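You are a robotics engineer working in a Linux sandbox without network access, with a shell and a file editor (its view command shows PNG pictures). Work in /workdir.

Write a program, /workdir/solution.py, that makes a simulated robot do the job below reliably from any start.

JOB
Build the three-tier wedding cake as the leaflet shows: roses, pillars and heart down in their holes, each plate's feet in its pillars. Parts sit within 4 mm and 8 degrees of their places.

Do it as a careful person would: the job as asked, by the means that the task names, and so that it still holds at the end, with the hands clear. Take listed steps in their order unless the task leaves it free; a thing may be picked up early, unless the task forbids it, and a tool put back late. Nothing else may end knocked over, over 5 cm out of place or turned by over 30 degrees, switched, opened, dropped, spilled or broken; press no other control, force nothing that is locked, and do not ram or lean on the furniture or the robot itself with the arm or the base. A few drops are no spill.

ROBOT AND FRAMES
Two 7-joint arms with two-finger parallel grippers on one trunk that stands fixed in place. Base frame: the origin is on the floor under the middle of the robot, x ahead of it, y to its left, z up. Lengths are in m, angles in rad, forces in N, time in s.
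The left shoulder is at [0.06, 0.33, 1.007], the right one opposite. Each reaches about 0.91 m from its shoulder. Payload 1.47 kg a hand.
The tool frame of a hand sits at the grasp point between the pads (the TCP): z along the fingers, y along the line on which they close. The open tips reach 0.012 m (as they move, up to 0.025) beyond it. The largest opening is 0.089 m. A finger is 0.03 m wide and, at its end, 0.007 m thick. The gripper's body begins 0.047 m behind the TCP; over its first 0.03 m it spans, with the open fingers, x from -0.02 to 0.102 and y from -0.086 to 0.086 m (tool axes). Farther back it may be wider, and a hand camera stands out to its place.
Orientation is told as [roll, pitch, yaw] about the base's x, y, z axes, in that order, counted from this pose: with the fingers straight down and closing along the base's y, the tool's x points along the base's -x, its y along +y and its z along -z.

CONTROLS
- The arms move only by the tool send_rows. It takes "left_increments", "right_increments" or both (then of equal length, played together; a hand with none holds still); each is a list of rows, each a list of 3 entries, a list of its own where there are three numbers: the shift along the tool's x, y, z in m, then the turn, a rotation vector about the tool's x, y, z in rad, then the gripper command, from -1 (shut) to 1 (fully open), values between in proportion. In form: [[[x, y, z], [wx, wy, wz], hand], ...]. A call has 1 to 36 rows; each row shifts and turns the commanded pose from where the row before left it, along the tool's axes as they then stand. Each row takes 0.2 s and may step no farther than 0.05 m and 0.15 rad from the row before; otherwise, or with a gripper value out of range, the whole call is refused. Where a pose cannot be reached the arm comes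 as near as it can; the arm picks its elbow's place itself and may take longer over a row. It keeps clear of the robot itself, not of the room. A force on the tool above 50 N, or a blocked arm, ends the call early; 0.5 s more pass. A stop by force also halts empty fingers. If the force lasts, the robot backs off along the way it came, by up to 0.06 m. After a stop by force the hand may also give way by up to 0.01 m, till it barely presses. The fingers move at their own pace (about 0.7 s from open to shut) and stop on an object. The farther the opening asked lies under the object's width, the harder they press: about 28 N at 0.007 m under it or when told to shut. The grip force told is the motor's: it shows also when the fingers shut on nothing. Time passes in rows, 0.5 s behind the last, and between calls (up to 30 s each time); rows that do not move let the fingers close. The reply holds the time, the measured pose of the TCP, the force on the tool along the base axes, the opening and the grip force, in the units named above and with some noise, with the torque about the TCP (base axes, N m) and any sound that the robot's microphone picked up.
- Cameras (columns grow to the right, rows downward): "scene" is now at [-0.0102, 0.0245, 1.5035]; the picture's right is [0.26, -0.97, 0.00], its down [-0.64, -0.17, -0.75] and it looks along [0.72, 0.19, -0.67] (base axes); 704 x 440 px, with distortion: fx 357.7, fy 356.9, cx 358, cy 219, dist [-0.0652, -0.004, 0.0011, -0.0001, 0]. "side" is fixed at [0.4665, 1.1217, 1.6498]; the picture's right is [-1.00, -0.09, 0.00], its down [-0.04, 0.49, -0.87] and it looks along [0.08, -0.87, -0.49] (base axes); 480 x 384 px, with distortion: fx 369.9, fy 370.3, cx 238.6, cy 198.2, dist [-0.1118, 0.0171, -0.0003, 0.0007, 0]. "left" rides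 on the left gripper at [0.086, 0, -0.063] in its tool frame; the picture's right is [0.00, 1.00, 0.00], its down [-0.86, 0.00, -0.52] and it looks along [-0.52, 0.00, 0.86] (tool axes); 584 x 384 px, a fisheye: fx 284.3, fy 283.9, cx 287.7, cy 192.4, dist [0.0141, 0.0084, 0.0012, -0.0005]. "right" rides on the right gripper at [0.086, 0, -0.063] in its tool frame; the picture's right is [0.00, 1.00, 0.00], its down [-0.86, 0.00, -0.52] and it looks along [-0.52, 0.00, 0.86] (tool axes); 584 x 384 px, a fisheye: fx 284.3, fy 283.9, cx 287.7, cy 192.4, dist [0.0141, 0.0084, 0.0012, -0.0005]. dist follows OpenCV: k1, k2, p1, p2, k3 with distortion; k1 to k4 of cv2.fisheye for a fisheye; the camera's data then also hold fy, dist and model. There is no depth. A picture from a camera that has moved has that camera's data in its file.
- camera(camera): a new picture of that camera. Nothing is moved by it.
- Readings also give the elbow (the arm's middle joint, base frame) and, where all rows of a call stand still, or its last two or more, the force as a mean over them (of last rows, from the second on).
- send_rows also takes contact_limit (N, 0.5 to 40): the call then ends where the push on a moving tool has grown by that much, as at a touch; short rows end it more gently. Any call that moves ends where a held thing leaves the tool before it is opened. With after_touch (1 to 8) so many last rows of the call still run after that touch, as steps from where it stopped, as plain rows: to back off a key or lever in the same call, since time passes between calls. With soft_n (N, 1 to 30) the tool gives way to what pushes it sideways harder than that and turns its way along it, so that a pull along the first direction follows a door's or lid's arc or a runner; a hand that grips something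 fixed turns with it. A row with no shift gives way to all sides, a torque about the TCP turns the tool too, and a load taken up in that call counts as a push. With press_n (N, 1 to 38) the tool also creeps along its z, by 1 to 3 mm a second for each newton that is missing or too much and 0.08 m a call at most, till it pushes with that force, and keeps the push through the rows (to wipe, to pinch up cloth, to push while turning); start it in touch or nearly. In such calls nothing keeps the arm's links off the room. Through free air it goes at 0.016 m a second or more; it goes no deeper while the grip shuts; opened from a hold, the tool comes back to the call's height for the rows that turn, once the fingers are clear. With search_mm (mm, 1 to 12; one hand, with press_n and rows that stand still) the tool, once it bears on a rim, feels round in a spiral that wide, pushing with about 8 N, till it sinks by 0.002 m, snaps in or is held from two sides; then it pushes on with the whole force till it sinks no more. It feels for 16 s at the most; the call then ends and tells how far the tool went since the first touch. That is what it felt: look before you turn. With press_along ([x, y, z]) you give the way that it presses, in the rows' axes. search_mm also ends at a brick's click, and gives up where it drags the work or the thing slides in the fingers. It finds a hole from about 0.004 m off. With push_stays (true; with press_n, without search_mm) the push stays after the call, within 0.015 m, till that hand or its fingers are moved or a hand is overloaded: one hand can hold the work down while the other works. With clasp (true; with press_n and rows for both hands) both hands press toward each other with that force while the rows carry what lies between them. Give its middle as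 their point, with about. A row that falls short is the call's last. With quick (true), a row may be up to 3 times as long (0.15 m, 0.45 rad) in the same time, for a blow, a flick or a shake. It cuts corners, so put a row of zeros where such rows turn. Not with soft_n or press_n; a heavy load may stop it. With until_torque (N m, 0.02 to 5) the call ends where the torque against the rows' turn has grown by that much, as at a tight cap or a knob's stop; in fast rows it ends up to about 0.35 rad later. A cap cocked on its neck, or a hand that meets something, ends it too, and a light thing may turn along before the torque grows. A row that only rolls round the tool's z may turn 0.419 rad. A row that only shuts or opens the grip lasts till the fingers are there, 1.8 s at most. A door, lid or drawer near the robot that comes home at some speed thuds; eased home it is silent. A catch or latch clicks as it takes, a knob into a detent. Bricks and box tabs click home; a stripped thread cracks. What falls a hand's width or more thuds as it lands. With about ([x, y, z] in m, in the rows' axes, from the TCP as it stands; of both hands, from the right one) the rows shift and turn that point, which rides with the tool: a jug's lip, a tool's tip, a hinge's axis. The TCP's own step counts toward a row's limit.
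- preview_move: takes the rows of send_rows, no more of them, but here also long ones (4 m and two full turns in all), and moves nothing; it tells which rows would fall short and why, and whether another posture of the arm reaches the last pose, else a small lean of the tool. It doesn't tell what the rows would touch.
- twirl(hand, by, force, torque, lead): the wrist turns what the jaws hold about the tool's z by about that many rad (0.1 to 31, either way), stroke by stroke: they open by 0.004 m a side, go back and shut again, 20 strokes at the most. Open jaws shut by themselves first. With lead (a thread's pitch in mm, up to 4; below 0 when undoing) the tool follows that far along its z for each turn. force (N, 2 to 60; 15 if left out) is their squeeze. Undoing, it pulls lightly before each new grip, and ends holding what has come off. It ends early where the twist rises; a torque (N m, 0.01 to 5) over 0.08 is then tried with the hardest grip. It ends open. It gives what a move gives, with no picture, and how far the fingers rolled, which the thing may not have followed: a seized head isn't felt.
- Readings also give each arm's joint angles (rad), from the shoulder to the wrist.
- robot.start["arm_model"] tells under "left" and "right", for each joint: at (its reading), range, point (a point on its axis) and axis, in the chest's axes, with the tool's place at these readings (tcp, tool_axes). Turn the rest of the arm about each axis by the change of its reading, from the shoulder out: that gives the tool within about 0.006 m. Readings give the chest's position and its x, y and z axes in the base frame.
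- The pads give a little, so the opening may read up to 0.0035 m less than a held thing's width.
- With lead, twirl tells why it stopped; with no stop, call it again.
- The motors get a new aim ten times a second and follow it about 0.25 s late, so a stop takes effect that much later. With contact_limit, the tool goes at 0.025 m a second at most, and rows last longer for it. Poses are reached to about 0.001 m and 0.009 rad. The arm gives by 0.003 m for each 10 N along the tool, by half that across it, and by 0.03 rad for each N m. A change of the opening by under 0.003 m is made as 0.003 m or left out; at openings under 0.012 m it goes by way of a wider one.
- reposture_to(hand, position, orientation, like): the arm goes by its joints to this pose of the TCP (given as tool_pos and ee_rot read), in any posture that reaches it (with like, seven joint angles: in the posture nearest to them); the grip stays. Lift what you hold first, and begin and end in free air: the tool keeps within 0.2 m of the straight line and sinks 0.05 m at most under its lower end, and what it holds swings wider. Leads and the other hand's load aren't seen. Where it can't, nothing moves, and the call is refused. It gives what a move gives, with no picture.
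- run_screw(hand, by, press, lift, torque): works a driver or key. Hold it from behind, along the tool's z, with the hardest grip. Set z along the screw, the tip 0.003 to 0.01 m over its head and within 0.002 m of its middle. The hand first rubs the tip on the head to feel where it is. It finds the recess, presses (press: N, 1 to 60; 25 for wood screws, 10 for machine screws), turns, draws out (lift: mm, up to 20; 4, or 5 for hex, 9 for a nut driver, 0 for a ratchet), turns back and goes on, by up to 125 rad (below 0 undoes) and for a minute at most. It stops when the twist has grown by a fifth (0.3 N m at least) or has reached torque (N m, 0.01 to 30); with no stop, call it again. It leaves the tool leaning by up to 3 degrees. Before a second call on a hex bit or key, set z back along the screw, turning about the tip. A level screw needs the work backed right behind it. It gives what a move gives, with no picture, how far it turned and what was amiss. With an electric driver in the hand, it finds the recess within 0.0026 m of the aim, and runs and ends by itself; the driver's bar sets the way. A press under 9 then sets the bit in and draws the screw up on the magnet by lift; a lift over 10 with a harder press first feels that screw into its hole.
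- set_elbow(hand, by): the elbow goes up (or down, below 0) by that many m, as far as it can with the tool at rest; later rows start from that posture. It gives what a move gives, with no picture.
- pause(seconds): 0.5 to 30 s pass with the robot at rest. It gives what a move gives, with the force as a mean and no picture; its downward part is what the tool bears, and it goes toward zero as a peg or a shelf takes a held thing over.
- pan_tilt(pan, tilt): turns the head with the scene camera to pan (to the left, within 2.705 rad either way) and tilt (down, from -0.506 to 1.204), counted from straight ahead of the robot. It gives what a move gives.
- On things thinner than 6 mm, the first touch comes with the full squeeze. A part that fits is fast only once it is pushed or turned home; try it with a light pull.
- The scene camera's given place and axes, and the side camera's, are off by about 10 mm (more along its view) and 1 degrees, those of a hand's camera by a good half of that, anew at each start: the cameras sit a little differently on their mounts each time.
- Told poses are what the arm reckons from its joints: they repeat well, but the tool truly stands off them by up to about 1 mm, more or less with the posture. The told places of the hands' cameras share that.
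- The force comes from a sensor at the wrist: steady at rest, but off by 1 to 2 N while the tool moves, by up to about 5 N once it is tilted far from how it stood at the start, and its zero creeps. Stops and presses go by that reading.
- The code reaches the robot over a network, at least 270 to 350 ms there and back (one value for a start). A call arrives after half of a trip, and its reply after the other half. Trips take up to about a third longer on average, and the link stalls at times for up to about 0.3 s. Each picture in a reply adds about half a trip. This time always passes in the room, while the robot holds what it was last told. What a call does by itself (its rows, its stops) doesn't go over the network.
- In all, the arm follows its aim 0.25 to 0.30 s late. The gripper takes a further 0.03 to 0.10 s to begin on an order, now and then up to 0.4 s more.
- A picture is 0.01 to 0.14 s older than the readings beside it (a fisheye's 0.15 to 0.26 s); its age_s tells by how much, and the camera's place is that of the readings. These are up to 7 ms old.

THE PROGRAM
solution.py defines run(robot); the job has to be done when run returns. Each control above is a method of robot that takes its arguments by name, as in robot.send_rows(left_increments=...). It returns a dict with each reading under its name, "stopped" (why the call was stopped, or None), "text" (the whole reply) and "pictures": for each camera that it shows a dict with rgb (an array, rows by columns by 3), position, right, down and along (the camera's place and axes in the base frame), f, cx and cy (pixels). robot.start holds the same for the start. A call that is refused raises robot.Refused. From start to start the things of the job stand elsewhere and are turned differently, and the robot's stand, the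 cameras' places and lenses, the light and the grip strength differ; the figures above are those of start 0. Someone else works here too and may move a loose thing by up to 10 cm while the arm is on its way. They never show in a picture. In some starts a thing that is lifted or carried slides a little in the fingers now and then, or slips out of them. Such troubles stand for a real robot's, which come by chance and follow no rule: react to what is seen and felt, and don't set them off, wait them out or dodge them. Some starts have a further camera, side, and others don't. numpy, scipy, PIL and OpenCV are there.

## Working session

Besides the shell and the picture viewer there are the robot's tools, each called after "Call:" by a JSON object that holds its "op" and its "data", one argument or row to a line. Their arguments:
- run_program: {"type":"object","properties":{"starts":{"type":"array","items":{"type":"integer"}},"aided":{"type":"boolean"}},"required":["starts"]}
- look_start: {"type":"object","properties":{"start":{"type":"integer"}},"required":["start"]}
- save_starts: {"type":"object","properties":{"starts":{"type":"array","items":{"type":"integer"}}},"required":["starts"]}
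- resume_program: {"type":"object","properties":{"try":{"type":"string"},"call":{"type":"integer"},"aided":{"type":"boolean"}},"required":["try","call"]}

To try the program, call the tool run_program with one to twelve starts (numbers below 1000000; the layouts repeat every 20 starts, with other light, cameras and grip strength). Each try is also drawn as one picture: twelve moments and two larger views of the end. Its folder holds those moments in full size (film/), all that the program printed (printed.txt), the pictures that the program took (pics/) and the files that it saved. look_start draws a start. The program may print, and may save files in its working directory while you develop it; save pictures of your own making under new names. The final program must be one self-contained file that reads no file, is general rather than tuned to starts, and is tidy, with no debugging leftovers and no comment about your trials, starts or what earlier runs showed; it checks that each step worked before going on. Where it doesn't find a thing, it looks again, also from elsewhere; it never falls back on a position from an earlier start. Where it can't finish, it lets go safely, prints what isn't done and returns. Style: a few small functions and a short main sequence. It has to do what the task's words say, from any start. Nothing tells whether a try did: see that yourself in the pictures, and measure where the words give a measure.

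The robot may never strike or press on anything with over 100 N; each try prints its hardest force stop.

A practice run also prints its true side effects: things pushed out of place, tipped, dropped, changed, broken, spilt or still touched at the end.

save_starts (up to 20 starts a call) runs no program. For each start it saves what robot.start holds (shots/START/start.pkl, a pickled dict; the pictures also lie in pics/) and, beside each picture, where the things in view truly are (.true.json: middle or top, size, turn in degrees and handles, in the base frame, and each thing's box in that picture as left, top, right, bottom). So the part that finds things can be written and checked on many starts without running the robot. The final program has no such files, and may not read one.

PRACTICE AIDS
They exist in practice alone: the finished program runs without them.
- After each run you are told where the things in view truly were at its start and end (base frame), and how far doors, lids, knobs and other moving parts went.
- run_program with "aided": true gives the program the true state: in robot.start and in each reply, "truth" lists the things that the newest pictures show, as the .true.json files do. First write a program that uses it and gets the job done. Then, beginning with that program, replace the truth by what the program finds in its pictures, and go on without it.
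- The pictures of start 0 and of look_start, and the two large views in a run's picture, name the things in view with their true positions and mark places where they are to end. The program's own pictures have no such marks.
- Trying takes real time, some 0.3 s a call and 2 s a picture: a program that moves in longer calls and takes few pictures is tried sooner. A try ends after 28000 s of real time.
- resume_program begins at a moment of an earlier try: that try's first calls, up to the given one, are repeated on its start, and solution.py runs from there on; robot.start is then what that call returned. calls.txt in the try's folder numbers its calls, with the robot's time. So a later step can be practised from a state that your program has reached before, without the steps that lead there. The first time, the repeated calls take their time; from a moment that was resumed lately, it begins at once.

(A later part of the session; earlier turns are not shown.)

Call:
{"op": "run_program", "data": {
  "starts": [51,52,54,56,57,58,59,61]
}}

```text
start 51: the program ran to its end; ended at 984 s after 638 calls; force stops 0; side effects: none; picture: runs/030_start51/film.png
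truly, at the start (base frame, m): bottom cake tier middle [0.778, 0.051, 0.779], turned -91.0 degrees; pink sugar rose middle [0.625, -0.353, 0.762], turned -91.0 degrees; pink sugar rose middle [0.625, -0.293, 0.762], turned -91.0 degrees; pink sugar rose middle [0.626, -0.233, 0.762], turned -91.0 degrees; pink sugar rose middle [0.626, -0.173, 0.762], turned -91.0 degrees; large red sugar rose middle [0.627, -0.113, 0.765], turned -91.0 degrees; long pillar middle [0.685, 0.227, 0.783], turned -91.0 degrees; long pillar middle [0.686, 0.289, 0.783], turned -91.0 degrees; long pillar middle [0.686, 0.351, 0.783], turned -91.0 degrees; long pillar middle [0.687, 0.413, 0.783], turned -91.0 degrees; middle cake tier middle [0.826, 0.315, 0.79], turned -91.0 degrees; small yellow sugar rose middle [0.695, -0.354, 0.76], turned -91.0 degrees; small yellow sugar rose middle [0.695, -0.294, 0.76], turned -91.0 degrees; small yellow sugar rose middle [0.696, -0.234, 0.76], turned -91.0 degrees; small yellow sugar rose middle [0.696, -0.174, 0.76], turned -91.0 degrees; short pillar middle [0.62, 0.227, 0.773], turned -91.0 degrees
truly, at the end (base frame, m): bottom cake tier middle [0.781, 0.053, 0.779], turned -90.0 degrees; pink sugar rose middle [0.702, 0.054, 0.822], turned -56.0 degrees; pink sugar rose middle [0.782, -0.026, 0.822], turned -71.0 degrees; pink sugar rose middle [0.782, 0.132, 0.822], turned -68.0 degrees; pink sugar rose middle [0.861, 0.053, 0.822], turned -81.0 degrees; large red sugar rose middle [0.781, 0.053, 0.825], turned -83.0 degrees; long pillar middle [0.818, 0.015, 0.843], turned -103.0 degrees; long pillar middle [0.818, 0.089, 0.843], turned -98.0 degrees; long pillar middle [0.744, 0.016, 0.843], turned -117.0 degrees; long pillar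 middle [0.744, 0.09, 0.843], turned -118.0 degrees; middle cake tier middle [0.78, 0.052, 0.913], turned -90.0 degrees; small yellow sugar rose middle [0.728, 0.052, 0.945], turned -57.0 degrees; small yellow sugar rose middle [0.78, 0.0, 0.945], turned -69.0 degrees; small yellow sugar rose middle [0.78, 0.104, 0.945], turned -69.0 degrees; small yellow sugar rose middle [0.833, 0.052, 0.945], turned -96.0 degrees; short pillar middle [0.805, 0.027, 0.958], turned -77.0 degrees
Trouble: the right arm did not arrive (stopped in row 12 (right hand): the arm was blocked (forearm on something outside); the commanded pose is now the measured one)
Trouble: the right arm did not arrive (stopped in row 3 (right hand): the held thing left the tool; the commanded pose is now the measured one)
Trouble: the right arm did not arrive (stopped in row 1 (right hand): the arm was blocked (forearm on something outside); the commanded pose is now the measured one)
Trouble: the right arm did not arrive (stopped in row 5 (right hand): the held thing left the tool; the commanded pose is now the measured one)
Trouble: the top tier was not found
Trouble: the top tier was not found
Not in place: 1 x heart, top tier

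start 52: the program ran to its end; ended at 918 s after 577 calls; force stops 0; side effects: none; picture: runs/030_start52/film.png
truly, at the start (base frame, m): bottom cake tier middle [0.782, 0.041, 0.779], turned -92.0 degrees; pink sugar rose middle [0.619, -0.359, 0.762], turned -92.0 degrees; pink sugar rose middle [0.621, -0.299, 0.762], turned -92.0 degrees; pink sugar rose middle [0.623, -0.239, 0.762], turned -92.0 degrees; pink sugar rose middle [0.625, -0.179, 0.762], turned -92.0 degrees; large red sugar rose middle [0.627, -0.119, 0.765], turned -92.0 degrees; long pillar middle [0.693, 0.219, 0.783], turned -92.0 degrees; long pillar middle [0.695, 0.281, 0.783], turned -92.0 degrees; long pillar middle [0.697, 0.343, 0.783], turned -92.0 degrees; long pillar middle [0.699, 0.405, 0.783], turned -92.0 degrees; middle cake tier middle [0.836, 0.304, 0.79], turned -92.0 degrees; small yellow sugar rose middle [0.689, -0.361, 0.76], turned -92.0 degrees; small yellow sugar rose middle [0.691, -0.302, 0.76], turned -92.0 degrees; small yellow sugar rose middle [0.693, -0.242, 0.76], turned -92.0 degrees; small yellow sugar rose middle [0.695, -0.182, 0.76], turned -92.0 degrees; short pillar middle [0.628, 0.221, 0.773], turned -92.0 degrees
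truly, at the end (base frame, m): bottom cake tier middle [0.784, 0.041, 0.779], turned -92.0 degrees; pink sugar rose middle [0.705, 0.044, 0.822], turned -58.0 degrees; pink sugar rose middle [0.782, -0.037, 0.822], turned -75.0 degrees; pink sugar rose middle [0.785, 0.121, 0.822], turned -70.0 degrees; pink sugar rose middle [0.862, 0.039, 0.822], turned -87.0 degrees; large red sugar rose middle [0.784, 0.042, 0.825], turned -83.0 degrees; long pillar middle [0.82, 0.004, 0.843], turned -111.0 degrees; long pillar middle [0.822, 0.078, 0.843], turned -100.0 degrees; long pillar middle [0.746, 0.006, 0.843], turned -119.0 degrees; long pillar middle [0.748, 0.08, 0.843], turned -119.0 degrees; middle cake tier middle [0.784, 0.043, 0.913], turned -92.0 degrees; small yellow sugar rose middle [0.731, 0.045, 0.945], turned -60.0 degrees; small yellow sugar rose middle [0.782, -0.009, 0.945], turned -72.0 degrees; small yellow sugar rose middle [0.786, 0.095, 0.945], turned -70.0 degrees; small yellow sugar rose middle [0.836, 0.042, 0.945], turned -98.0 degrees; short pillar middle [0.809, 0.017, 0.958], turned -72.0 degrees
Trouble: the right arm did not arrive (stopped in row 12 (right hand): the arm was blocked (forearm on something outside); the commanded pose is now the measured one)
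Trouble: the top tier was not found
Trouble: the top tier was not found
Trouble: the top tier was not found
Trouble: the top tier was not found
Trouble: the top tier was not found
Not in place: 1 x heart, top tier

start 54: the program ran to its end; ended at 948 s after 593 calls; force stops 0; side effects: none; picture: runs/030_start54/film.png
truly, at the start (base frame, m): bottom cake tier middle [0.783, 0.045, 0.779], turned -92.0 degrees; pink sugar rose middle [0.616, -0.353, 0.762], turned -92.0 degrees; pink sugar rose middle [0.618, -0.293, 0.762], turned -92.0 degrees; pink sugar rose middle [0.621, -0.233, 0.762], turned -92.0 degrees; pink sugar rose middle [0.623, -0.173, 0.762], turned -92.0 degrees; large red sugar rose middle [0.626, -0.113, 0.765], turned -92.0 degrees; long pillar middle [0.696, 0.224, 0.783], turned -92.0 degrees; long pillar middle [0.698, 0.286, 0.783], turned -92.0 degrees; long pillar middle [0.701, 0.348, 0.783], turned -92.0 degrees; long pillar middle [0.704, 0.41, 0.783], turned -92.0 degrees; middle cake tier middle [0.839, 0.308, 0.79], turned -92.0 degrees; small yellow sugar rose middle [0.686, -0.356, 0.76], turned -92.0 degrees; small yellow sugar rose middle [0.688, -0.296, 0.76], turned -92.0 degrees; small yellow sugar rose middle [0.691, -0.236, 0.76], turned -92.0 degrees; small yellow sugar rose middle [0.693, -0.176, 0.76], turned -92.0 degrees; short pillar middle [0.631, 0.227, 0.773], turned -92.0 degrees
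truly, at the end (base frame, m): bottom cake tier middle [0.782, 0.046, 0.779], turned -93.0 degrees; pink sugar rose middle [0.704, 0.05, 0.822], turned -59.0 degrees; pink sugar rose middle [0.779, -0.033, 0.822], turned -74.0 degrees; pink sugar rose middle [0.786, 0.126, 0.822], turned -73.0 degrees; pink sugar rose middle [0.861, 0.043, 0.822], turned -81.0 degrees; large red sugar rose middle [0.783, 0.046, 0.825], turned -85.0 degrees; long pillar middle [0.817, 0.008, 0.843], turned -106.0 degrees; long pillar middle [0.82, 0.081, 0.843], turned -107.0 degrees; long pillar middle [0.744, 0.011, 0.843], turned -119.0 degrees; long pillar middle [0.747, 0.084, 0.843], turned -120.0 degrees; middle cake tier middle [0.781, 0.046, 0.913], turned -92.0 degrees; small yellow sugar rose middle [0.728, 0.047, 0.945], turned -61.0 degrees; small yellow sugar rose middle [0.778, -0.006, 0.945], turned -79.0 degrees; small yellow sugar rose middle [0.783, 0.098, 0.945], turned -73.0 degrees; small yellow sugar rose middle [0.834, 0.043, 0.945], turned -83.0 degrees; short pillar middle [0.805, 0.019, 0.958], turned -93.0 degrees
Trouble: the right arm did not arrive (stopped in row 12 (right hand): the arm was blocked (forearm on something outside); the commanded pose is now the measured one)
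Trouble: the right arm did not arrive (stopped in row 1 (right hand): the arm was blocked; the commanded pose is now the measured one)
Trouble: the top tier was not found
Trouble: the top tier was not found
Trouble: the top tier was not found
Trouble: the top tier was not found
Not in place: 1 x heart, top tier

start 56: the program ran to its end; ended at 979 s after 608 calls; force stops 1, the hardest at 50 N; side effects: none; picture: runs/030_start56/film.png
truly, at the start (base frame, m): bottom cake tier middle [0.786, 0.042, 0.779], turned -90.0 degrees; pink sugar rose middle [0.639, -0.364, 0.762], turned -90.0 degrees; pink sugar rose middle [0.639, -0.304, 0.762], turned -90.0 degrees; pink sugar rose middle [0.638, -0.244, 0.762], turned -90.0 degrees; pink sugar rose middle [0.638, -0.184, 0.762], turned -90.0 degrees; large red sugar rose middle [0.637, -0.124, 0.765], turned -90.0 degrees; long pillar middle [0.689, 0.216, 0.783], turned -90.0 degrees; long pillar middle [0.689, 0.278, 0.783], turned -90.0 degrees; long pillar middle [0.688, 0.34, 0.783], turned -90.0 degrees; long pillar middle [0.688, 0.402, 0.783], turned -90.0 degrees; middle cake tier middle [0.829, 0.308, 0.79], turned -90.0 degrees; small yellow sugar rose middle [0.709, -0.363, 0.76], turned -90.0 degrees; small yellow sugar rose middle [0.709, -0.303, 0.76], turned -90.0 degrees; small yellow sugar rose middle [0.708, -0.243, 0.76], turned -90.0 degrees; small yellow sugar rose middle [0.708, -0.183, 0.76], turned -90.0 degrees; short pillar middle [0.624, 0.216, 0.773], turned -90.0 degrees
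truly, at the end (base frame, m): bottom cake tier middle [0.786, 0.044, 0.779], turned -89.0 degrees; pink sugar rose middle [0.708, 0.044, 0.822], turned -55.0 degrees; pink sugar rose middle [0.788, -0.034, 0.822], turned -70.0 degrees; pink sugar rose middle [0.786, 0.122, 0.822], turned -66.0 degrees; pink sugar rose middle [0.865, 0.044, 0.822], turned -80.0 degrees; large red sugar rose middle [0.787, 0.045, 0.825], turned -80.0 degrees; long pillar middle [0.823, 0.008, 0.843], turned -114.0 degrees; long pillar middle [0.823, 0.081, 0.843], turned -110.0 degrees; long pillar middle [0.749, 0.007, 0.843], turned -115.0 degrees; long pillar middle [0.749, 0.081, 0.843], turned -116.0 degrees; middle cake tier middle [0.786, 0.045, 0.913], turned -90.0 degrees; small yellow sugar rose middle [0.734, 0.046, 0.945], turned -57.0 degrees; small yellow sugar rose middle [0.786, -0.006, 0.945], turned -72.0 degrees; small yellow sugar rose middle [0.786, 0.098, 0.945], turned -67.0 degrees; small yellow sugar rose middle [0.838, 0.045, 0.945], turned -95.0 degrees; short pillar middle [0.811, 0.02, 0.958], turned -75.0 degrees
Trouble: the right arm did not arrive (stopped in row 8 (right hand): the force on the tool passed its limit at 50 N (the readings are from after the stop); the commanded pose is now the measured one)
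Trouble: the right arm did not arrive (out of reach)
Trouble: the top tier was not found
Trouble: the top tier was not found
Trouble: the top tier was not found
Trouble: the top tier was not found
Not in place: 1 x heart, top tier

start 57: the program ran to its end; ended at 977 s after 603 calls; force stops 0; side effects: none; picture: runs/030_start57/film.png
truly, at the start (base frame, m): bottom cake tier middle [0.785, 0.027, 0.779], turned -91.0 degrees; pink sugar rose middle [0.628, -0.375, 0.762], turned -91.0 degrees; pink sugar rose middle [0.629, -0.315, 0.762], turned -91.0 degrees; pink sugar rose middle [0.63, -0.255, 0.762], turned -91.0 degrees; pink sugar rose middle [0.631, -0.195, 0.762], turned -91.0 degrees; large red sugar rose middle [0.632, -0.135, 0.765], turned -91.0 degrees; long pillar middle [0.694, 0.204, 0.783], turned -91.0 degrees; long pillar middle [0.695, 0.266, 0.783], turned -91.0 degrees; long pillar middle [0.696, 0.328, 0.783], turned -91.0 degrees; long pillar middle [0.697, 0.39, 0.783], turned -91.0 degrees; middle cake tier middle [0.835, 0.291, 0.79], turned -91.0 degrees; small yellow sugar rose middle [0.698, -0.377, 0.76], turned -91.0 degrees; small yellow sugar rose middle [0.699, -0.317, 0.76], turned -91.0 degrees; small yellow sugar rose middle [0.7, -0.257, 0.76], turned -91.0 degrees; small yellow sugar rose middle [0.701, -0.197, 0.76], turned -91.0 degrees; short pillar middle [0.629, 0.205, 0.773], turned -91.0 degrees
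truly, at the end (base frame, m): bottom cake tier middle [0.783, 0.04, 0.779], turned -91.0 degrees; pink sugar rose middle [0.704, 0.041, 0.822], turned -57.0 degrees; pink sugar rose middle [0.782, -0.039, 0.822], turned -71.0 degrees; pink sugar rose middle [0.785, 0.12, 0.822], turned -68.0 degrees; pink sugar rose middle [0.862, 0.038, 0.822], turned -81.0 degrees; large red sugar rose middle [0.783, 0.04, 0.825], turned -83.0 degrees; long pillar middle [0.819, 0.003, 0.843], turned -116.0 degrees; long pillar middle [0.821, 0.077, 0.843], turned -111.0 degrees; long pillar middle [0.746, 0.004, 0.843], turned -117.0 degrees; long pillar middle [0.747, 0.078, 0.843], turned -118.0 degrees; middle cake tier middle [0.783, 0.04, 0.913], turned -90.0 degrees; small yellow sugar rose middle [0.731, 0.04, 0.945], turned -58.0 degrees; small yellow sugar rose middle [0.783, -0.011, 0.945], turned -69.0 degrees; small yellow sugar rose middle [0.784, 0.093, 0.945], turned -69.0 degrees; small yellow sugar rose middle [0.836, 0.041, 0.945], turned -96.0 degrees; short pillar middle [0.809, 0.015, 0.958], turned -75.0 degrees
Trouble: the right arm did not arrive (out of reach)
Trouble: the right arm did not arrive (out of reach)
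Trouble: the right arm did not arrive (out of reach)
Trouble: the top tier was not found
Trouble: the top tier was not found
Trouble: the top tier was not found
Not in place: 1 x heart, top tier

start 58: the program ran to its end; ended at 1029 s after 612 calls; force stops 0; side effects: none; picture: runs/030_start58/film.png
truly, at the start (base frame, m): bottom cake tier middle [0.777, 0.035, 0.779], turned -90.0 degrees; pink sugar rose middle [0.627, -0.37, 0.762], turned -90.0 degrees; pink sugar rose middle [0.627, -0.31, 0.762], turned -90.0 degrees; pink sugar rose middle [0.627, -0.25, 0.762], turned -90.0 degrees; pink sugar rose middle [0.627, -0.19, 0.762], turned -90.0 degrees; large red sugar rose middle [0.627, -0.13, 0.765], turned -90.0 degrees; long pillar middle [0.682, 0.21, 0.783], turned -90.0 degrees; long pillar middle [0.682, 0.272, 0.783], turned -90.0 degrees; long pillar middle [0.682, 0.334, 0.783], turned -90.0 degrees; long pillar middle [0.682, 0.396, 0.783], turned -90.0 degrees; middle cake tier middle [0.822, 0.3, 0.79], turned -90.0 degrees; small yellow sugar rose middle [0.697, -0.37, 0.76], turned -90.0 degrees; small yellow sugar rose middle [0.697, -0.31, 0.76], turned -90.0 degrees; small yellow sugar rose middle [0.697, -0.25, 0.76], turned -90.0 degrees; small yellow sugar rose middle [0.697, -0.19, 0.76], turned -90.0 degrees; short pillar middle [0.617, 0.21, 0.773], turned -90.0 degrees
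truly, at the end (base frame, m): bottom cake tier middle [0.783, 0.037, 0.779], turned -89.0 degrees; pink sugar rose middle [0.704, 0.037, 0.822], turned -55.0 degrees; pink sugar rose middle [0.783, -0.042, 0.822], turned -69.0 degrees; pink sugar rose middle [0.782, 0.116, 0.822], turned -66.0 degrees; pink sugar rose middle [0.862, 0.039, 0.822], turned -79.0 degrees; large red sugar rose middle [0.783, 0.038, 0.825], turned -81.0 degrees; long pillar middle [0.82, 0.001, 0.843], turned -114.0 degrees; long pillar middle [0.819, 0.075, 0.843], turned -109.0 degrees; long pillar middle [0.747, 0.0, 0.843], turned -116.0 degrees; long pillar middle [0.746, 0.074, 0.843], turned -117.0 degrees; middle cake tier middle [0.782, 0.037, 0.913], turned -89.0 degrees; small yellow sugar rose middle [0.73, 0.036, 0.945], turned -57.0 degrees; small yellow sugar rose middle [0.784, -0.015, 0.945], turned -68.0 degrees; small yellow sugar rose middle [0.782, 0.089, 0.945], turned -67.0 degrees; small yellow sugar rose middle [0.835, 0.038, 0.945], turned -94.0 degrees; short pillar middle [0.809, 0.013, 0.958], turned -76.0 degrees
Trouble: the right arm did not arrive (out of reach)
Trouble: the top tier is not held firmly
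Trouble: the right arm did not arrive (stopped in row 8 (right hand): the held thing left the tool; the commanded pose is now the measured one)
Trouble: the top tier was not found
Trouble: the top tier was not found
Trouble: the top tier was not found
Not in place: 1 x heart, top tier

start 59: the program ran to its end; ended at 999 s after 602 calls; force stops 0; side effects: none; picture: runs/030_start59/film.png
truly, at the start (base frame, m): bottom cake tier middle [0.774, 0.04, 0.779], turned -90.0 degrees; pink sugar rose middle [0.622, -0.364, 0.762], turned -90.0 degrees; pink sugar rose middle [0.622, -0.304, 0.762], turned -90.0 degrees; pink sugar rose middle [0.623, -0.244, 0.762], turned -90.0 degrees; pink sugar rose middle [0.623, -0.184, 0.762], turned -90.0 degrees; large red sugar rose middle [0.623, -0.124, 0.765], turned -90.0 degrees; long pillar middle [0.68, 0.216, 0.783], turned -90.0 degrees; long pillar middle [0.681, 0.278, 0.783], turned -90.0 degrees; long pillar middle [0.681, 0.34, 0.783], turned -90.0 degrees; long pillar middle [0.681, 0.402, 0.783], turned -90.0 degrees; middle cake tier middle [0.821, 0.305, 0.79], turned -90.0 degrees; small yellow sugar rose middle [0.692, -0.365, 0.76], turned -90.0 degrees; small yellow sugar rose middle [0.692, -0.305, 0.76], turned -90.0 degrees; small yellow sugar rose middle [0.693, -0.245, 0.76], turned -90.0 degrees; small yellow sugar rose middle [0.693, -0.185, 0.76], turned -90.0 degrees; short pillar middle [0.615, 0.216, 0.773], turned -90.0 degrees
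truly, at the end (base frame, m): bottom cake tier middle [0.78, 0.043, 0.779], turned -90.0 degrees; pink sugar rose middle [0.7, 0.043, 0.822], turned -56.0 degrees; pink sugar rose middle [0.78, -0.036, 0.822], turned -70.0 degrees; pink sugar rose middle [0.779, 0.122, 0.822], turned -67.0 degrees; pink sugar rose middle [0.859, 0.044, 0.822], turned -79.0 degrees; large red sugar rose middle [0.78, 0.043, 0.825], turned -81.0 degrees; long pillar middle [0.817, 0.006, 0.843], turned -101.0 degrees; long pillar middle [0.816, 0.08, 0.843], turned -108.0 degrees; long pillar middle [0.743, 0.006, 0.843], turned -117.0 degrees; long pillar middle [0.743, 0.079, 0.843], turned -117.0 degrees; middle cake tier middle [0.779, 0.043, 0.913], turned -89.0 degrees; small yellow sugar rose middle [0.727, 0.043, 0.945], turned -57.0 degrees; small yellow sugar rose middle [0.78, -0.008, 0.945], turned -69.0 degrees; small yellow sugar rose middle [0.779, 0.096, 0.945], turned -68.0 degrees; small yellow sugar rose middle [0.831, 0.044, 0.945], turned -95.0 degrees; short pillar middle [0.804, 0.018, 0.958], turned -75.0 degrees
Trouble: the right arm did not arrive (out of reach)
Trouble: the right arm did not arrive (stopped in row 12 (right hand): the arm was blocked (forearm on something outside); the commanded pose is now the measured one)
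Trouble: the right arm did not arrive (out of reach)
Trouble: the top tier was not found
Trouble: the top tier was not found
Trouble: the top tier was not found
Not in place: 1 x heart, top tier

start 61: the program ran to its end; ended at 1038 s after 624 calls; force stops 0; side effects: none; picture: runs/030_start61/film.png
truly, at the start (base frame, m): bottom cake tier middle [0.775, 0.032, 0.779], turned -91.0 degrees; pink sugar rose middle [0.619, -0.371, 0.762], turned -91.0 degrees; pink sugar rose middle [0.62, -0.311, 0.762], turned -91.0 degrees; pink sugar rose middle [0.621, -0.251, 0.762], turned -91.0 degrees; pink sugar rose middle [0.622, -0.191, 0.762], turned -91.0 degrees; large red sugar rose middle [0.623, -0.131, 0.765], turned -91.0 degrees; long pillar middle [0.682, 0.208, 0.783], turned -91.0 degrees; long pillar middle [0.683, 0.27, 0.783], turned -91.0 degrees; long pillar middle [0.684, 0.332, 0.783], turned -91.0 degrees; long pillar middle [0.684, 0.394, 0.783], turned -91.0 degrees; middle cake tier middle [0.823, 0.296, 0.79], turned -91.0 degrees; small yellow sugar rose middle [0.689, -0.372, 0.76], turned -91.0 degrees; small yellow sugar rose middle [0.69, -0.312, 0.76], turned -91.0 degrees; small yellow sugar rose middle [0.691, -0.252, 0.76], turned -91.0 degrees; small yellow sugar rose middle [0.692, -0.192, 0.76], turned -91.0 degrees; short pillar middle [0.617, 0.209, 0.773], turned -91.0 degrees
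truly, at the end (base frame, m): bottom cake tier middle [0.768, 0.031, 0.779], turned -92.0 degrees; pink sugar rose middle [0.689, 0.034, 0.822], turned -58.0 degrees; pink sugar rose middle [0.766, -0.047, 0.822], turned -72.0 degrees; pink sugar rose middle [0.769, 0.111, 0.822], turned -71.0 degrees; pink sugar rose middle [0.847, 0.03, 0.822], turned -81.0 degrees; large red sugar rose middle [0.768, 0.032, 0.825], turned -83.0 degrees; long pillar middle [0.804, -0.006, 0.843], turned -117.0 degrees; long pillar middle [0.806, 0.067, 0.843], turned -111.0 degrees; long pillar middle [0.73, -0.005, 0.843], turned -118.0 degrees; long pillar middle [0.732, 0.069, 0.843], turned -119.0 degrees; middle cake tier middle [0.768, 0.031, 0.913], turned -92.0 degrees; small yellow sugar rose middle [0.716, 0.034, 0.945], turned -59.0 degrees; small yellow sugar rose middle [0.766, -0.02, 0.945], turned -70.0 degrees; small yellow sugar rose middle [0.769, 0.084, 0.945], turned -69.0 degrees; small yellow sugar rose middle [0.82, 0.03, 0.945], turned -97.0 degrees; short pillar middle [0.792, 0.005, 0.958], turned -78.0 degrees
Trouble: the right arm did not arrive (stopped in row 12 (right hand): the arm was blocked (forearm on something outside); the commanded pose is now the measured one)
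Trouble: the top tier is not held firmly
Trouble: the right arm did not arrive (stopped in row 1 (right hand): the arm was blocked; the commanded pose is now the measured one)
Trouble: the top tier was not found
Trouble: the top tier was not found
Trouble: the top tier was not found
Not in place: 1 x heart, top tier
```

```bash
cd /workdir && for r in 029 030; do echo == $r; awk '/=== tier top/{f=1} f' runs/${r}_start52/log.txt | head -60 | cut -c1-230; done
```

```text
== 029
=== tier top tier
right reposture [ 0.7149 -0.2372  0.8874] err [ 0.2566 -0.9989  0.2206] q [ 0.14  0.49  0.    2.15 -0.01 -0.4   0.  ] dq 0.01 gap 0.0376 t 668.4 
right rows 1 at [ 0.7149 -0.2363  0.8874] err [ 0.2566 -0.0989  0.2206] q [ 0.14  0.49 -0.    2.14 -0.   -0.4   0.  ] F [-0.6  0.4 -0.7] gap 0.0376 t 670.3 G 0.1 
right rows 1 at [ 0.7148 -0.2363  0.8874] err [ 0.0283 -0.0495  0.1103] q [ 0.14  0.49 -0.    2.14 -0.   -0.4   0.  ] F [-0.6  0.3 -0.8] gap 0.0 t 671.8 G 22.0 
left rows 1 at [0.7652 0.0664 1.0614] err [-0.1176  0.1878 -0.1291] q [ 1.09  0.63 -0.86  1.64  0.2   0.13  0.35] F [ 0.   0.4 -0.5] gap 0.0349 t 672.9 G 0.1 
left reposture [0.6739 0.0878 1.1118] err [ 0.4258  0.5585 -0.3354] q [ 0.39  0.09 -0.02  1.96 -0.01  0.18  0.01] dq 0.02 gap 0.0349 t 675.0 
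left rows 1 at [0.6739 0.0874 1.1121] err [ 0.4258  0.1585 -0.0354] q [ 0.39  0.09 -0.02  1.96 -0.01  0.18  0.01] F [ 0.   0.3 -0.2] gap 0.0349 t 676.1 G 0.1 
left rows 1 at [0.6739 0.0873 1.1117] err [ 0.2129 -0.0208 -0.4177] q [ 0.39  0.09 -0.01  1.96  0.02  0.18 -0.02] F [ 0.1  0.4 -0.3] gap 0.0 t 677.6 G 21.4 
   picture 95 left
sockets 0.8241 [-1.8  0.3 46. ]
   picture 96 right
garland 0.0028 0.2099
measured top tier [ 0.8348 -0.2194  0.8193] [ 0.      0.     -1.4587] 1 0.0
right rows 1 at [ 0.7149 -0.2363  0.8873] err [ 0.1283 -0.0495  0.0103] q [ 0.14  0.49 -0.    2.14 -0.   -0.4   0.  ] F [-0.3  0.2 -1. ] gap 0.0269 t 680.1 G 0.0 
right reposture [ 0.7855 -0.2737  0.8791] err [ 0.238   0.7987 -0.2701] q [-0.47  0.76  0.63  1.81  0.1  -0.12  0.16] dq 0.03 gap 0.0269 t 682.2 
right reposture [ 0.8558 -0.3128  0.8709] err [ 0.0477 -0.0531 -0.5505] q [-0.51  1.03  0.74  1.37  0.51  0.17  0.21] dq 0.01 gap 0.0269 t 683.7 
right rows 1 at [ 0.8556 -0.3123  0.8712] err [-0.1523  0.4469 -0.2505] q [-0.51  1.03  0.74  1.37  0.51  0.17  0.22] F [-0.7  0.4 -0.9] gap 0.0269 t 684.8 G 0.1 
right rows 7 at [ 0.8561 -0.3126  0.7719] err [0.3477 0.1469 0.4495] q [-0.51  1.27  0.8   1.28  0.48  0.08  0.07] F [-0.6  0.6 -0.9] gap 0.0269 t 687.2 G 0.0 
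right rows 10 at [ 0.8419 -0.29    0.7723] err [ 0.4555 -0.1504  0.8495] q [-0.53  1.25  0.84  1.38  0.5  -0.    0.05] F [-0.5  0.  -0.8] gap 0.0269 t 690.1 G 0.6 
   picture 97 right
right rows 1 at [ 0.8441 -0.2923  0.7768] err [ 2.4278 -2.3752  4.9247] q [-0.54  1.26  0.86  1.37  0.5  -0.    0.04] F [ 2.1 -0.7  3.7] gap 0.008 t 692.1 G 26.5 
right rows 12 at [ 0.8364 -0.2879  0.7941] err [-0.0406  0.5605  0.0015] q [-0.84  1.82  1.43  1.51  0.03 -0.16 -0.48] F [-1.1  0.7 -1.1] gap 0.004 t 695.3 G 24.7 
right rows 8 at [ 0.8364 -0.2944  0.8154] err [ 0.5951 -1.0264  0.0884] q [-0.89  2.03  1.62  1.5   0.02 -0.03 -0.48] F [-1.2  0.4 -2.4] gap 0.004 t 697.8 G 24.7 
right rows 33 at [ 0.7914 -0.038   1.0189] err [-0.5151  0.6538 -0.4555] q [-0.46  1.61  1.68  1.64  0.16 -0.53 -0.22] F [-1.   0.3 -2.4] gap 0.004 t 705.8 G 25.3 
   picture 98 right
   picture 99 left
garland 0.0024 0.9625
measured top tier [0.7799 0.0399 1.0729] [ 0.      0.     -0.8338] 1 0.0
  held [-68.8 -54.1  38.2]
right rows 4 at [ 0.794  -0.0355  1.0073] err [ 0.0943 -0.3653 -0.2395] q [-0.44  1.65  1.68  1.63  0.12 -0.54 -0.22] F [-1.2  0.4 -2.4] gap 0.004 t 708.5 G 25.1 
   picture 100 left
garland 0.0025 0.4222
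measured top tier [0.7836 0.0422 1.0613] [ 0.      0.     -1.3741] 1 0.0
  held [-68.5 -53.6  38.6]
right rows 1 at [ 0.7929 -0.034   1.007 ] err [-0.4033  0.2763 -0.4309] q [-0.44  1.65  1.68  1.63  0.11 -0.56 -0.22] F [-1.2  0.4 -2.2] gap 0.004 t 710.2 G 25.2 
right rows 16 at [ 0.7931 -0.0342  0.9931] err [-0.0016 -0.0618  0.8846] q [-0.44  1.69  1.68  1.63  0.08 -0.55 -0.22] F [-1.1  0.4 -1.3] gap 0.004 t 714.3 G 24.8 
tier down -2.1154
right rows 1 at [ 0.7931 -0.0342  0.9932] err [-0.0016 -0.0618  0.9846] q [-0.44  1.69  1.68  1.63  0.08 -0.55 -0.22] F [-1.   0.5 -0.8] gap 0.0141 t 715.5 G 0.0 
   picture 101 left
garland 0.0024 -0.2349
measured top tier [0.7828 0.0437 1.0493] [ 0.      0.     -2.0313] 1 0.0
tier error [-0.7173  0.4384 -0.0002]
right rows 7 at [ 0.8004 -0.0837  0.9925] err [0.7248 0.0042 0.2846] q [-0.56  1.68  1.66  1.68  0.09 -0.48 -0.21] F [-1.1  0.5 -0.8] gap 0.0141 t 718.3 G 0.0 
   picture 102 left
garland 0.0024 0.0494
measured top tier [0.7828 0.0436 1.0493] [ 0.      0.     -1.9818] 1 0.0
CHECKPOINT top tier 718.3
=== peg heart [ 0.6955 -0.1215  0.7613] -> [0.7828 0.0437 1.0493]
plan right [57.      0.     -2.0313] 0.3171 0.5127
left reposture [0.6599 0.4707 0.9379] err [-0.1     0.7    -0.3672] q [-0.29  0.33  0.    2.35 -0.17 -0.59  0.09] dq 0.04 gap 0.0 t 720.9 
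left rows 1 at [0.6604 0.4702 0.9384] err [0.4    0.2    0.1328] q [-0.28  0.32  0.    2.35 -0.17 -0.58  0.09] F [-0.1  0.3  0. ] gap 0.0 t 722.0 G 21.5 
right rows 2 at [ 0.7511 -0.1196  0.993 ] err [-0.6335 -0.307   0.6423] q [-0.76  1.71  1.67  1.96  0.13 -0.56 -0.26] F [-1.1  0.9 -1.1] gap 0.0141 t 723.9 G 0.1 
right reposture [ 0.7155 -0.1219  0.9681] err [0.1062 0.1287 0.4244] q [-0.42  0.7   0.71  2.08 -0.37 -0.67  0.88] dq 0.01 gap 0.0141 t 726.3 
right reposture [ 0.6789 -0.1245  0.9431] err [-0.1541  0.2644  0.1066] q [ 0.12  0.41  0.24  2.23  0.08 -0.56  0.46] dq 0.03 gap 0.0141 t 728.0 
right reposture [ 0.6428 -0.1276  0.9182] err [ 0.0856 -0.0999 -0.1113] q [ 0.82  0.44 -0.24  2.18  0.95 -0.55 -0.43] dq 0.01 gap 0.0141 t 730.1 
right rows 3 at [ 0.7029 -0.1278  0.853 ] err [ 0.1856 -0.2999 -0.3113] q [ 0.67  0.71 -0.18  1.98  0.75 -0.55 -0.26] F [-0.3 -0.1 -0.7] gap 0.0141 t 731.8 G 0.0 
right rows 1 at [ 0.7027 -0.1277  0.8534] err [-0.1072 -0.05    0.2444] q [ 0.67  0.71 -0.18  1.98  0.75 -0.56 -0.26] F [-0.4  0.3 -0.6] gap 0.0609 t 733.2 G 0.0 
   picture 103 right
blob heart 0.2033 [2.817  1.3438 0.    ]
right rows 6 at [ 0.6882 -0.1195  0.8074] err [0.3244 0.199  0.0887] q [ 0.7   0.82 -0.17  1.95  0.8  -0.64 -0.21] F [-0.6  0.1 -0.6] gap 0.0609 t 735.9 G 0.0 
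== 030
=== tier top tier
right reposture [ 0.7147 -0.2359  0.8877] err [-0.4778 -1.1199  0.1404] q [ 0.15  0.49 -0.01  2.14 -0.01 -0.4   0.01] dq 0.01 gap 0.0376 t 681.5 
right rows 1 at [ 0.7152 -0.2347  0.8871] err [ 0.0222  0.0801 -0.4596] q [ 0.15  0.5  -0.01  2.14 -0.01 -0.4   0.01] F [-0.3  0.2 -0.7] gap 0.0376 t 683.4 G 0.1 
right rows 1 at [ 0.7153 -0.2348  0.8874] err [ 0.1111 -0.06    0.0702] q [ 0.15  0.5  -0.01  2.14 -0.01 -0.4   0.01] F [-0.4  0.2 -0.6] gap 0.0 t 684.8 G 21.1 
left rows 1 at [0.7653 0.0665 1.0626] err [0.5741 0.4265 0.8447] q [ 1.06  0.6  -0.82  1.64  0.09  0.13  0.42] F [-0.1  0.2 -0.3] gap 0.0344 t 686.2 G 0.0 
left reposture [0.6711 0.0866 1.1128] err [-0.5121 -0.1748  0.2176] q [ 0.39  0.08 -0.01  1.97  0.    0.18 -0.  ] dq 0.01 gap 0.0344 t 688.2 
left rows 1 at [0.6717 0.0867 1.1125] err [ 0.0879 -0.0748 -0.0824] q [ 0.39  0.09 -0.01  1.97  0.    0.18 -0.  ] F [-0.1  0.2 -0.3] gap 0.0344 t 689.3 G 0.1 
left rows 1 at [0.6716 0.0867 1.1125] err [-0.0561 -0.0374 -0.0412] q [ 0.39  0.09 -0.01  1.97  0.    0.18 -0.  ] F [ 0.   0.3 -0.3] gap 0.0 t 690.7 G 21.8 
   picture 95 left
sockets 0.8451 [-0.6  0.6 46. ]
   picture 96 right
garland 0.0028 0.2206
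measured top tier [ 0.8339 -0.22    0.8197] [ 0.      0.     -1.4778] 1 0.0
right rows 1 at [ 0.7153 -0.2347  0.8874] err [0.1111 0.04   0.0702] q [ 0.15  0.5  -0.01  2.14 -0.01 -0.4   0.01] F [-0.1  0.3 -1. ] gap 0.0269 t 693.4 G 0.0 
right reposture [ 0.7853 -0.2732  0.8798] err [0.2631 0.8361 0.22  ] q [-0.48  0.77  0.61  1.81 -0.08 -0.12  0.33] dq 0.12 gap 0.0269 t 695.2 
right reposture [ 0.8553 -0.3127  0.8722] err [0.4151 0.6321 0.3698] q [-0.6   1.1   0.84  1.39  0.13  0.13  0.49] dq 0.02 gap 0.0269 t 696.7 
right rows 1 at [ 0.8553 -0.3135  0.8715] err [ 0.4151 -0.1679 -0.3302] q [-0.6   1.1   0.84  1.4   0.13  0.13  0.49] F [-0.7  0.4 -0.8] gap 0.0269 t 697.8 G 0.1 
right rows 7 at [ 0.8546 -0.3129  0.7722] err [-0.2849  0.4321  0.3698] q [-0.58  1.34  0.87  1.31  0.09  0.05  0.36] F [-0.4  0.5 -0.7] gap 0.0269 t 700.2 G 0.0 
right rows 9 at [ 0.8402 -0.2893  0.7723] err [-0.3771  1.1348  0.4698] q [-0.58  1.3   0.88  1.41  0.1  -0.02  0.37] F [-0.1  0.9 -0.7] gap 0.0269 t 702.9 G 0.2 
   picture 97 right
right rows 1 at [ 0.8428 -0.2932  0.7771] err [ 2.4115 -3.3326  5.0349] q [-0.59  1.31  0.89  1.4   0.1  -0.02  0.36] F [ 1.8 -1.1  3.5] gap 0.008 t 704.7 G 26.9 
right rows 12 at [ 0.8405 -0.2944  0.8142] err [ 4.9268 -5.3543 19.7218] q [-0.85  1.82  1.39  1.49 -0.36 -0.16 -0.1 ] F [-0.9  0.5 -2.3] gap 0.004 t 708.3 G 25.2 stopped in row 12 (right hand): the arm was blocked (forearm on som
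TROUBLE the right arm did not arrive (stopped in row 12 (right hand): the arm was blocked (forearm on something outside); the commanded pose is now the measured one)
   picture 98 left
   picture 99 right
left rows 1 at [0.6714 0.0868 1.1126] err [-0.2561  0.0626  0.0588] q [ 0.39  0.09 -0.01  1.97  0.    0.18 -0.  ] F [ 0.   0.2 -0.1] gap 0.0101 t 711.2 G 0.1 
left rows 5 at [0.6416 0.0988 1.137 ] err [-0.7129  0.3224 -0.0594] q [ 0.39 -0.04 -0.01  2.04  0.    0.23 -0.  ] F [ 0.   0.2 -0.4] gap 0.0101 t 713.0 G 0.1 
left reposture [0.6595 0.4704 0.9389] err [-0.5     0.4     0.1857] q [-0.38  0.32  0.11  2.35 -0.13 -0.58  0.03] dq 0.02 gap 0.0101 t 715.2 
left rows 1 at [0.6595 0.4703 0.9391] err [-0.5     0.3     0.3857] q [-0.38  0.32  0.11  2.35 -0.14 -0.58  0.03] F [-0.4  0.5  0.1] gap 0.0101 t 716.3 G 0.0 
right rows 1 at [ 0.8408 -0.2942  0.8135] err [ 0.3  0.2 -0.7] q [-0.84  1.81  1.39  1.49 -0.35 -0.16 -0.09] F [-1.   0.5 -1.1] gap 0.0141 t 717.8 G 0.1 
right rows 4 at [ 0.8064 -0.315   0.8191] err [-0.1177 -0.6745 -2.0413] q [-0.99  1.77  1.34  1.67 -0.36 -0.2  -0.08] F [-0.7  0.4 -0.8] gap 0.0141 t 719.4 G 0.0 
right reposture [ 0.7328 -0.3918  0.8796] err [-0.4351  0.5364  0.194 ] q [-1.    0.93  0.93  2.08 -0.19 -0.48  0.02] dq 0.01 gap 0.0141 t 721.5 
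right reposture [ 0.6598 -0.4698  0.9393] err [-0.2112  0.21    0.6086] q [-0.4   0.32  0.13  2.36 -0.12 -0.58  0.02] dq 0.01 gap 0.0141 t 723.5 
right rows 1 at [ 0.6599 -0.4696  0.9388] err [-0.1112  0.41    0.1086] q [-0.4   0.33  0.13  2.36 -0.12 -0.58  0.02] F [-0.3 -0.1 -0.5] gap 0.0141 t 724.6 G 0.1 
left rows 1 at [0.6605 0.4702 0.939 ] err [0.75   0.05   0.0929] q [-0.38  0.32  0.11  2.35 -0.13 -0.58  0.03] F [-0.2  0.4 -0.2] gap 0.0 t 725.9 G 21.7 
right rows 1 at [ 0.6599 -0.4696  0.9389] err [-0.0556  0.205   0.1543] q [-0.4   0.33  0.13  2.36 -0.12 -0.58  0.02] F [-0.4 -0.2 -0.8] gap 0.0 t 727.1 G 21.8 
left reposture [0.5741 0.4441 0.9907] err [-0.0912  0.4588  0.7   ] q [-0.4  -0.01 -0.13  2.5  -1.04 -0.51  0.66] dq 0.06 gap 0.0 t 729.3 
left rows 1 at [0.5746 0.4441 0.99  ] err [0.4088 0.4588 0.    ] q [-0.4  -0.01 -0.13  2.5  -1.04 -0.51  0.67] F [-0.1  0.5 -0.2] gap 0.0 t 730.4 G 21.7 
   picture 100 left
left reposture [0.5544 0.3134 0.9906] err [ 0.2088 -0.2412  0.6   ] q [-0.13 -0.2   0.2   2.76  0.08 -0.41 -0.01] dq 0.03 gap 0.0 t 733.3 
left rows 1 at [0.5542 0.3132 0.9907] err [ 0.0088 -0.4412  0.7   ] q [-0.13 -0.2   0.19  2.76  0.08 -0.41 -0.  ] F [ 0.   0.4 -0.1] gap 0.0 t 734.4 G 21.7 
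   picture 101 left
left reposture [0.5443 0.174  0.9901] err [0.1088 0.3588 0.1   ] q [-0.48 -0.22  0.89  2.7   0.26 -0.39  0.03] dq 0.02 gap 0.0 t 736.8 
left rows 1 at [0.5442 0.1737 0.99  ] err [0.0088 0.0588 0.    ] q [-0.48 -0.22  0.88  2.7   0.25 -0.39  0.03] F [-0.1  0.5 -0.2] gap 0.0 t 737.9 G 21.8 
   picture 102 left
left reposture [0.66   0.4699 0.9385] err [ 0.     -0.1    -0.2143] q [-0.39  0.33  0.12  2.36 -0.12 -0.59  0.02] dq 0.01 gap 0.0 t 741.2 
left rows 1 at [0.6601 0.4699 0.9386] err [ 0.1    -0.1    -0.1143] q [-0.39  0.33  0.12  2.36 -0.12 -0.59  0.02] F [ 0.   0.5 -0.2] gap 0.0 t 743.0 G 22.1 
right reposture [ 0.5742 -0.3964  0.9901] err [-0.0025 -0.0312  0.1228] q [ 0.55 -0.14 -0.82  2.66 -0.4  -0.42  0.14] dq 0.03 gap 0.0 t 745.3 
right rows 1 at [ 0.5742 -0.3963  0.9902] err [-0.0025  0.0688  0.2228] q [ 0.55 -0.14 -0.82  2.66 -0.4  -0.41  0.14] F [-0.3  0.2 -0.5] gap 0.0 t 746.3 G 21.4 
   picture 103 right
right reposture [ 0.5542 -0.2663  0.9898] err [-0.0025  0.0688 -0.1772] q [-0.51 -0.23  0.73  2.74  0.22 -0.4   0.04] dq 0.02 gap 0.0 t 749.8 
right rows 1 at [ 0.5542 -0.2661  0.9898] err [-0.0025  0.2688 -0.1772] q [-0.5  -0.23  0.72  2.74  0.22 -0.4   0.04] F [-0.4  0.1 -0.8] gap 0.0 t 750.8 G 21.5 
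   picture 104 right
right reposture [ 0.5445 -0.1259  0.9899] err [ 0.2975  0.4688 -0.0772] q [ 0.4  -0.01  0.32  2.5   1.05 -0.52 -0.67] dq 0.13 gap 0.0 t 753.6 
right rows 1 at [ 0.5446 -0.126   0.9901] err [0.3975 0.3688 0.1228] q [ 0.4  -0.01  0.32  2.5   1.05 -0.52 -0.67] F [ 0.   0.1 -0.7] gap 0.0 t 754.7 G 21.9 
   picture 105 right
right reposture [ 0.6602 -0.4697  0.939 ] err [0.1888 0.31   0.3086] q [-0.36  0.33  0.09  2.35 -0.15 -0.59  0.05] dq 0.05 gap 0.0 t 757.7 
right rows 1 at [ 0.6598 -0.4704  0.9387] err [-0.2112 -0.39    0.0086] q [-0.35  0.33  0.08  2.36 -0.13 -0.59  0.04] F [-0.2  0.  -0.5] gap 0.0 t 758.8 G 22.0 
TROUBLE the top tier was not found
   picture 106 left
```

View /workdir/runs/030_start52/film.png

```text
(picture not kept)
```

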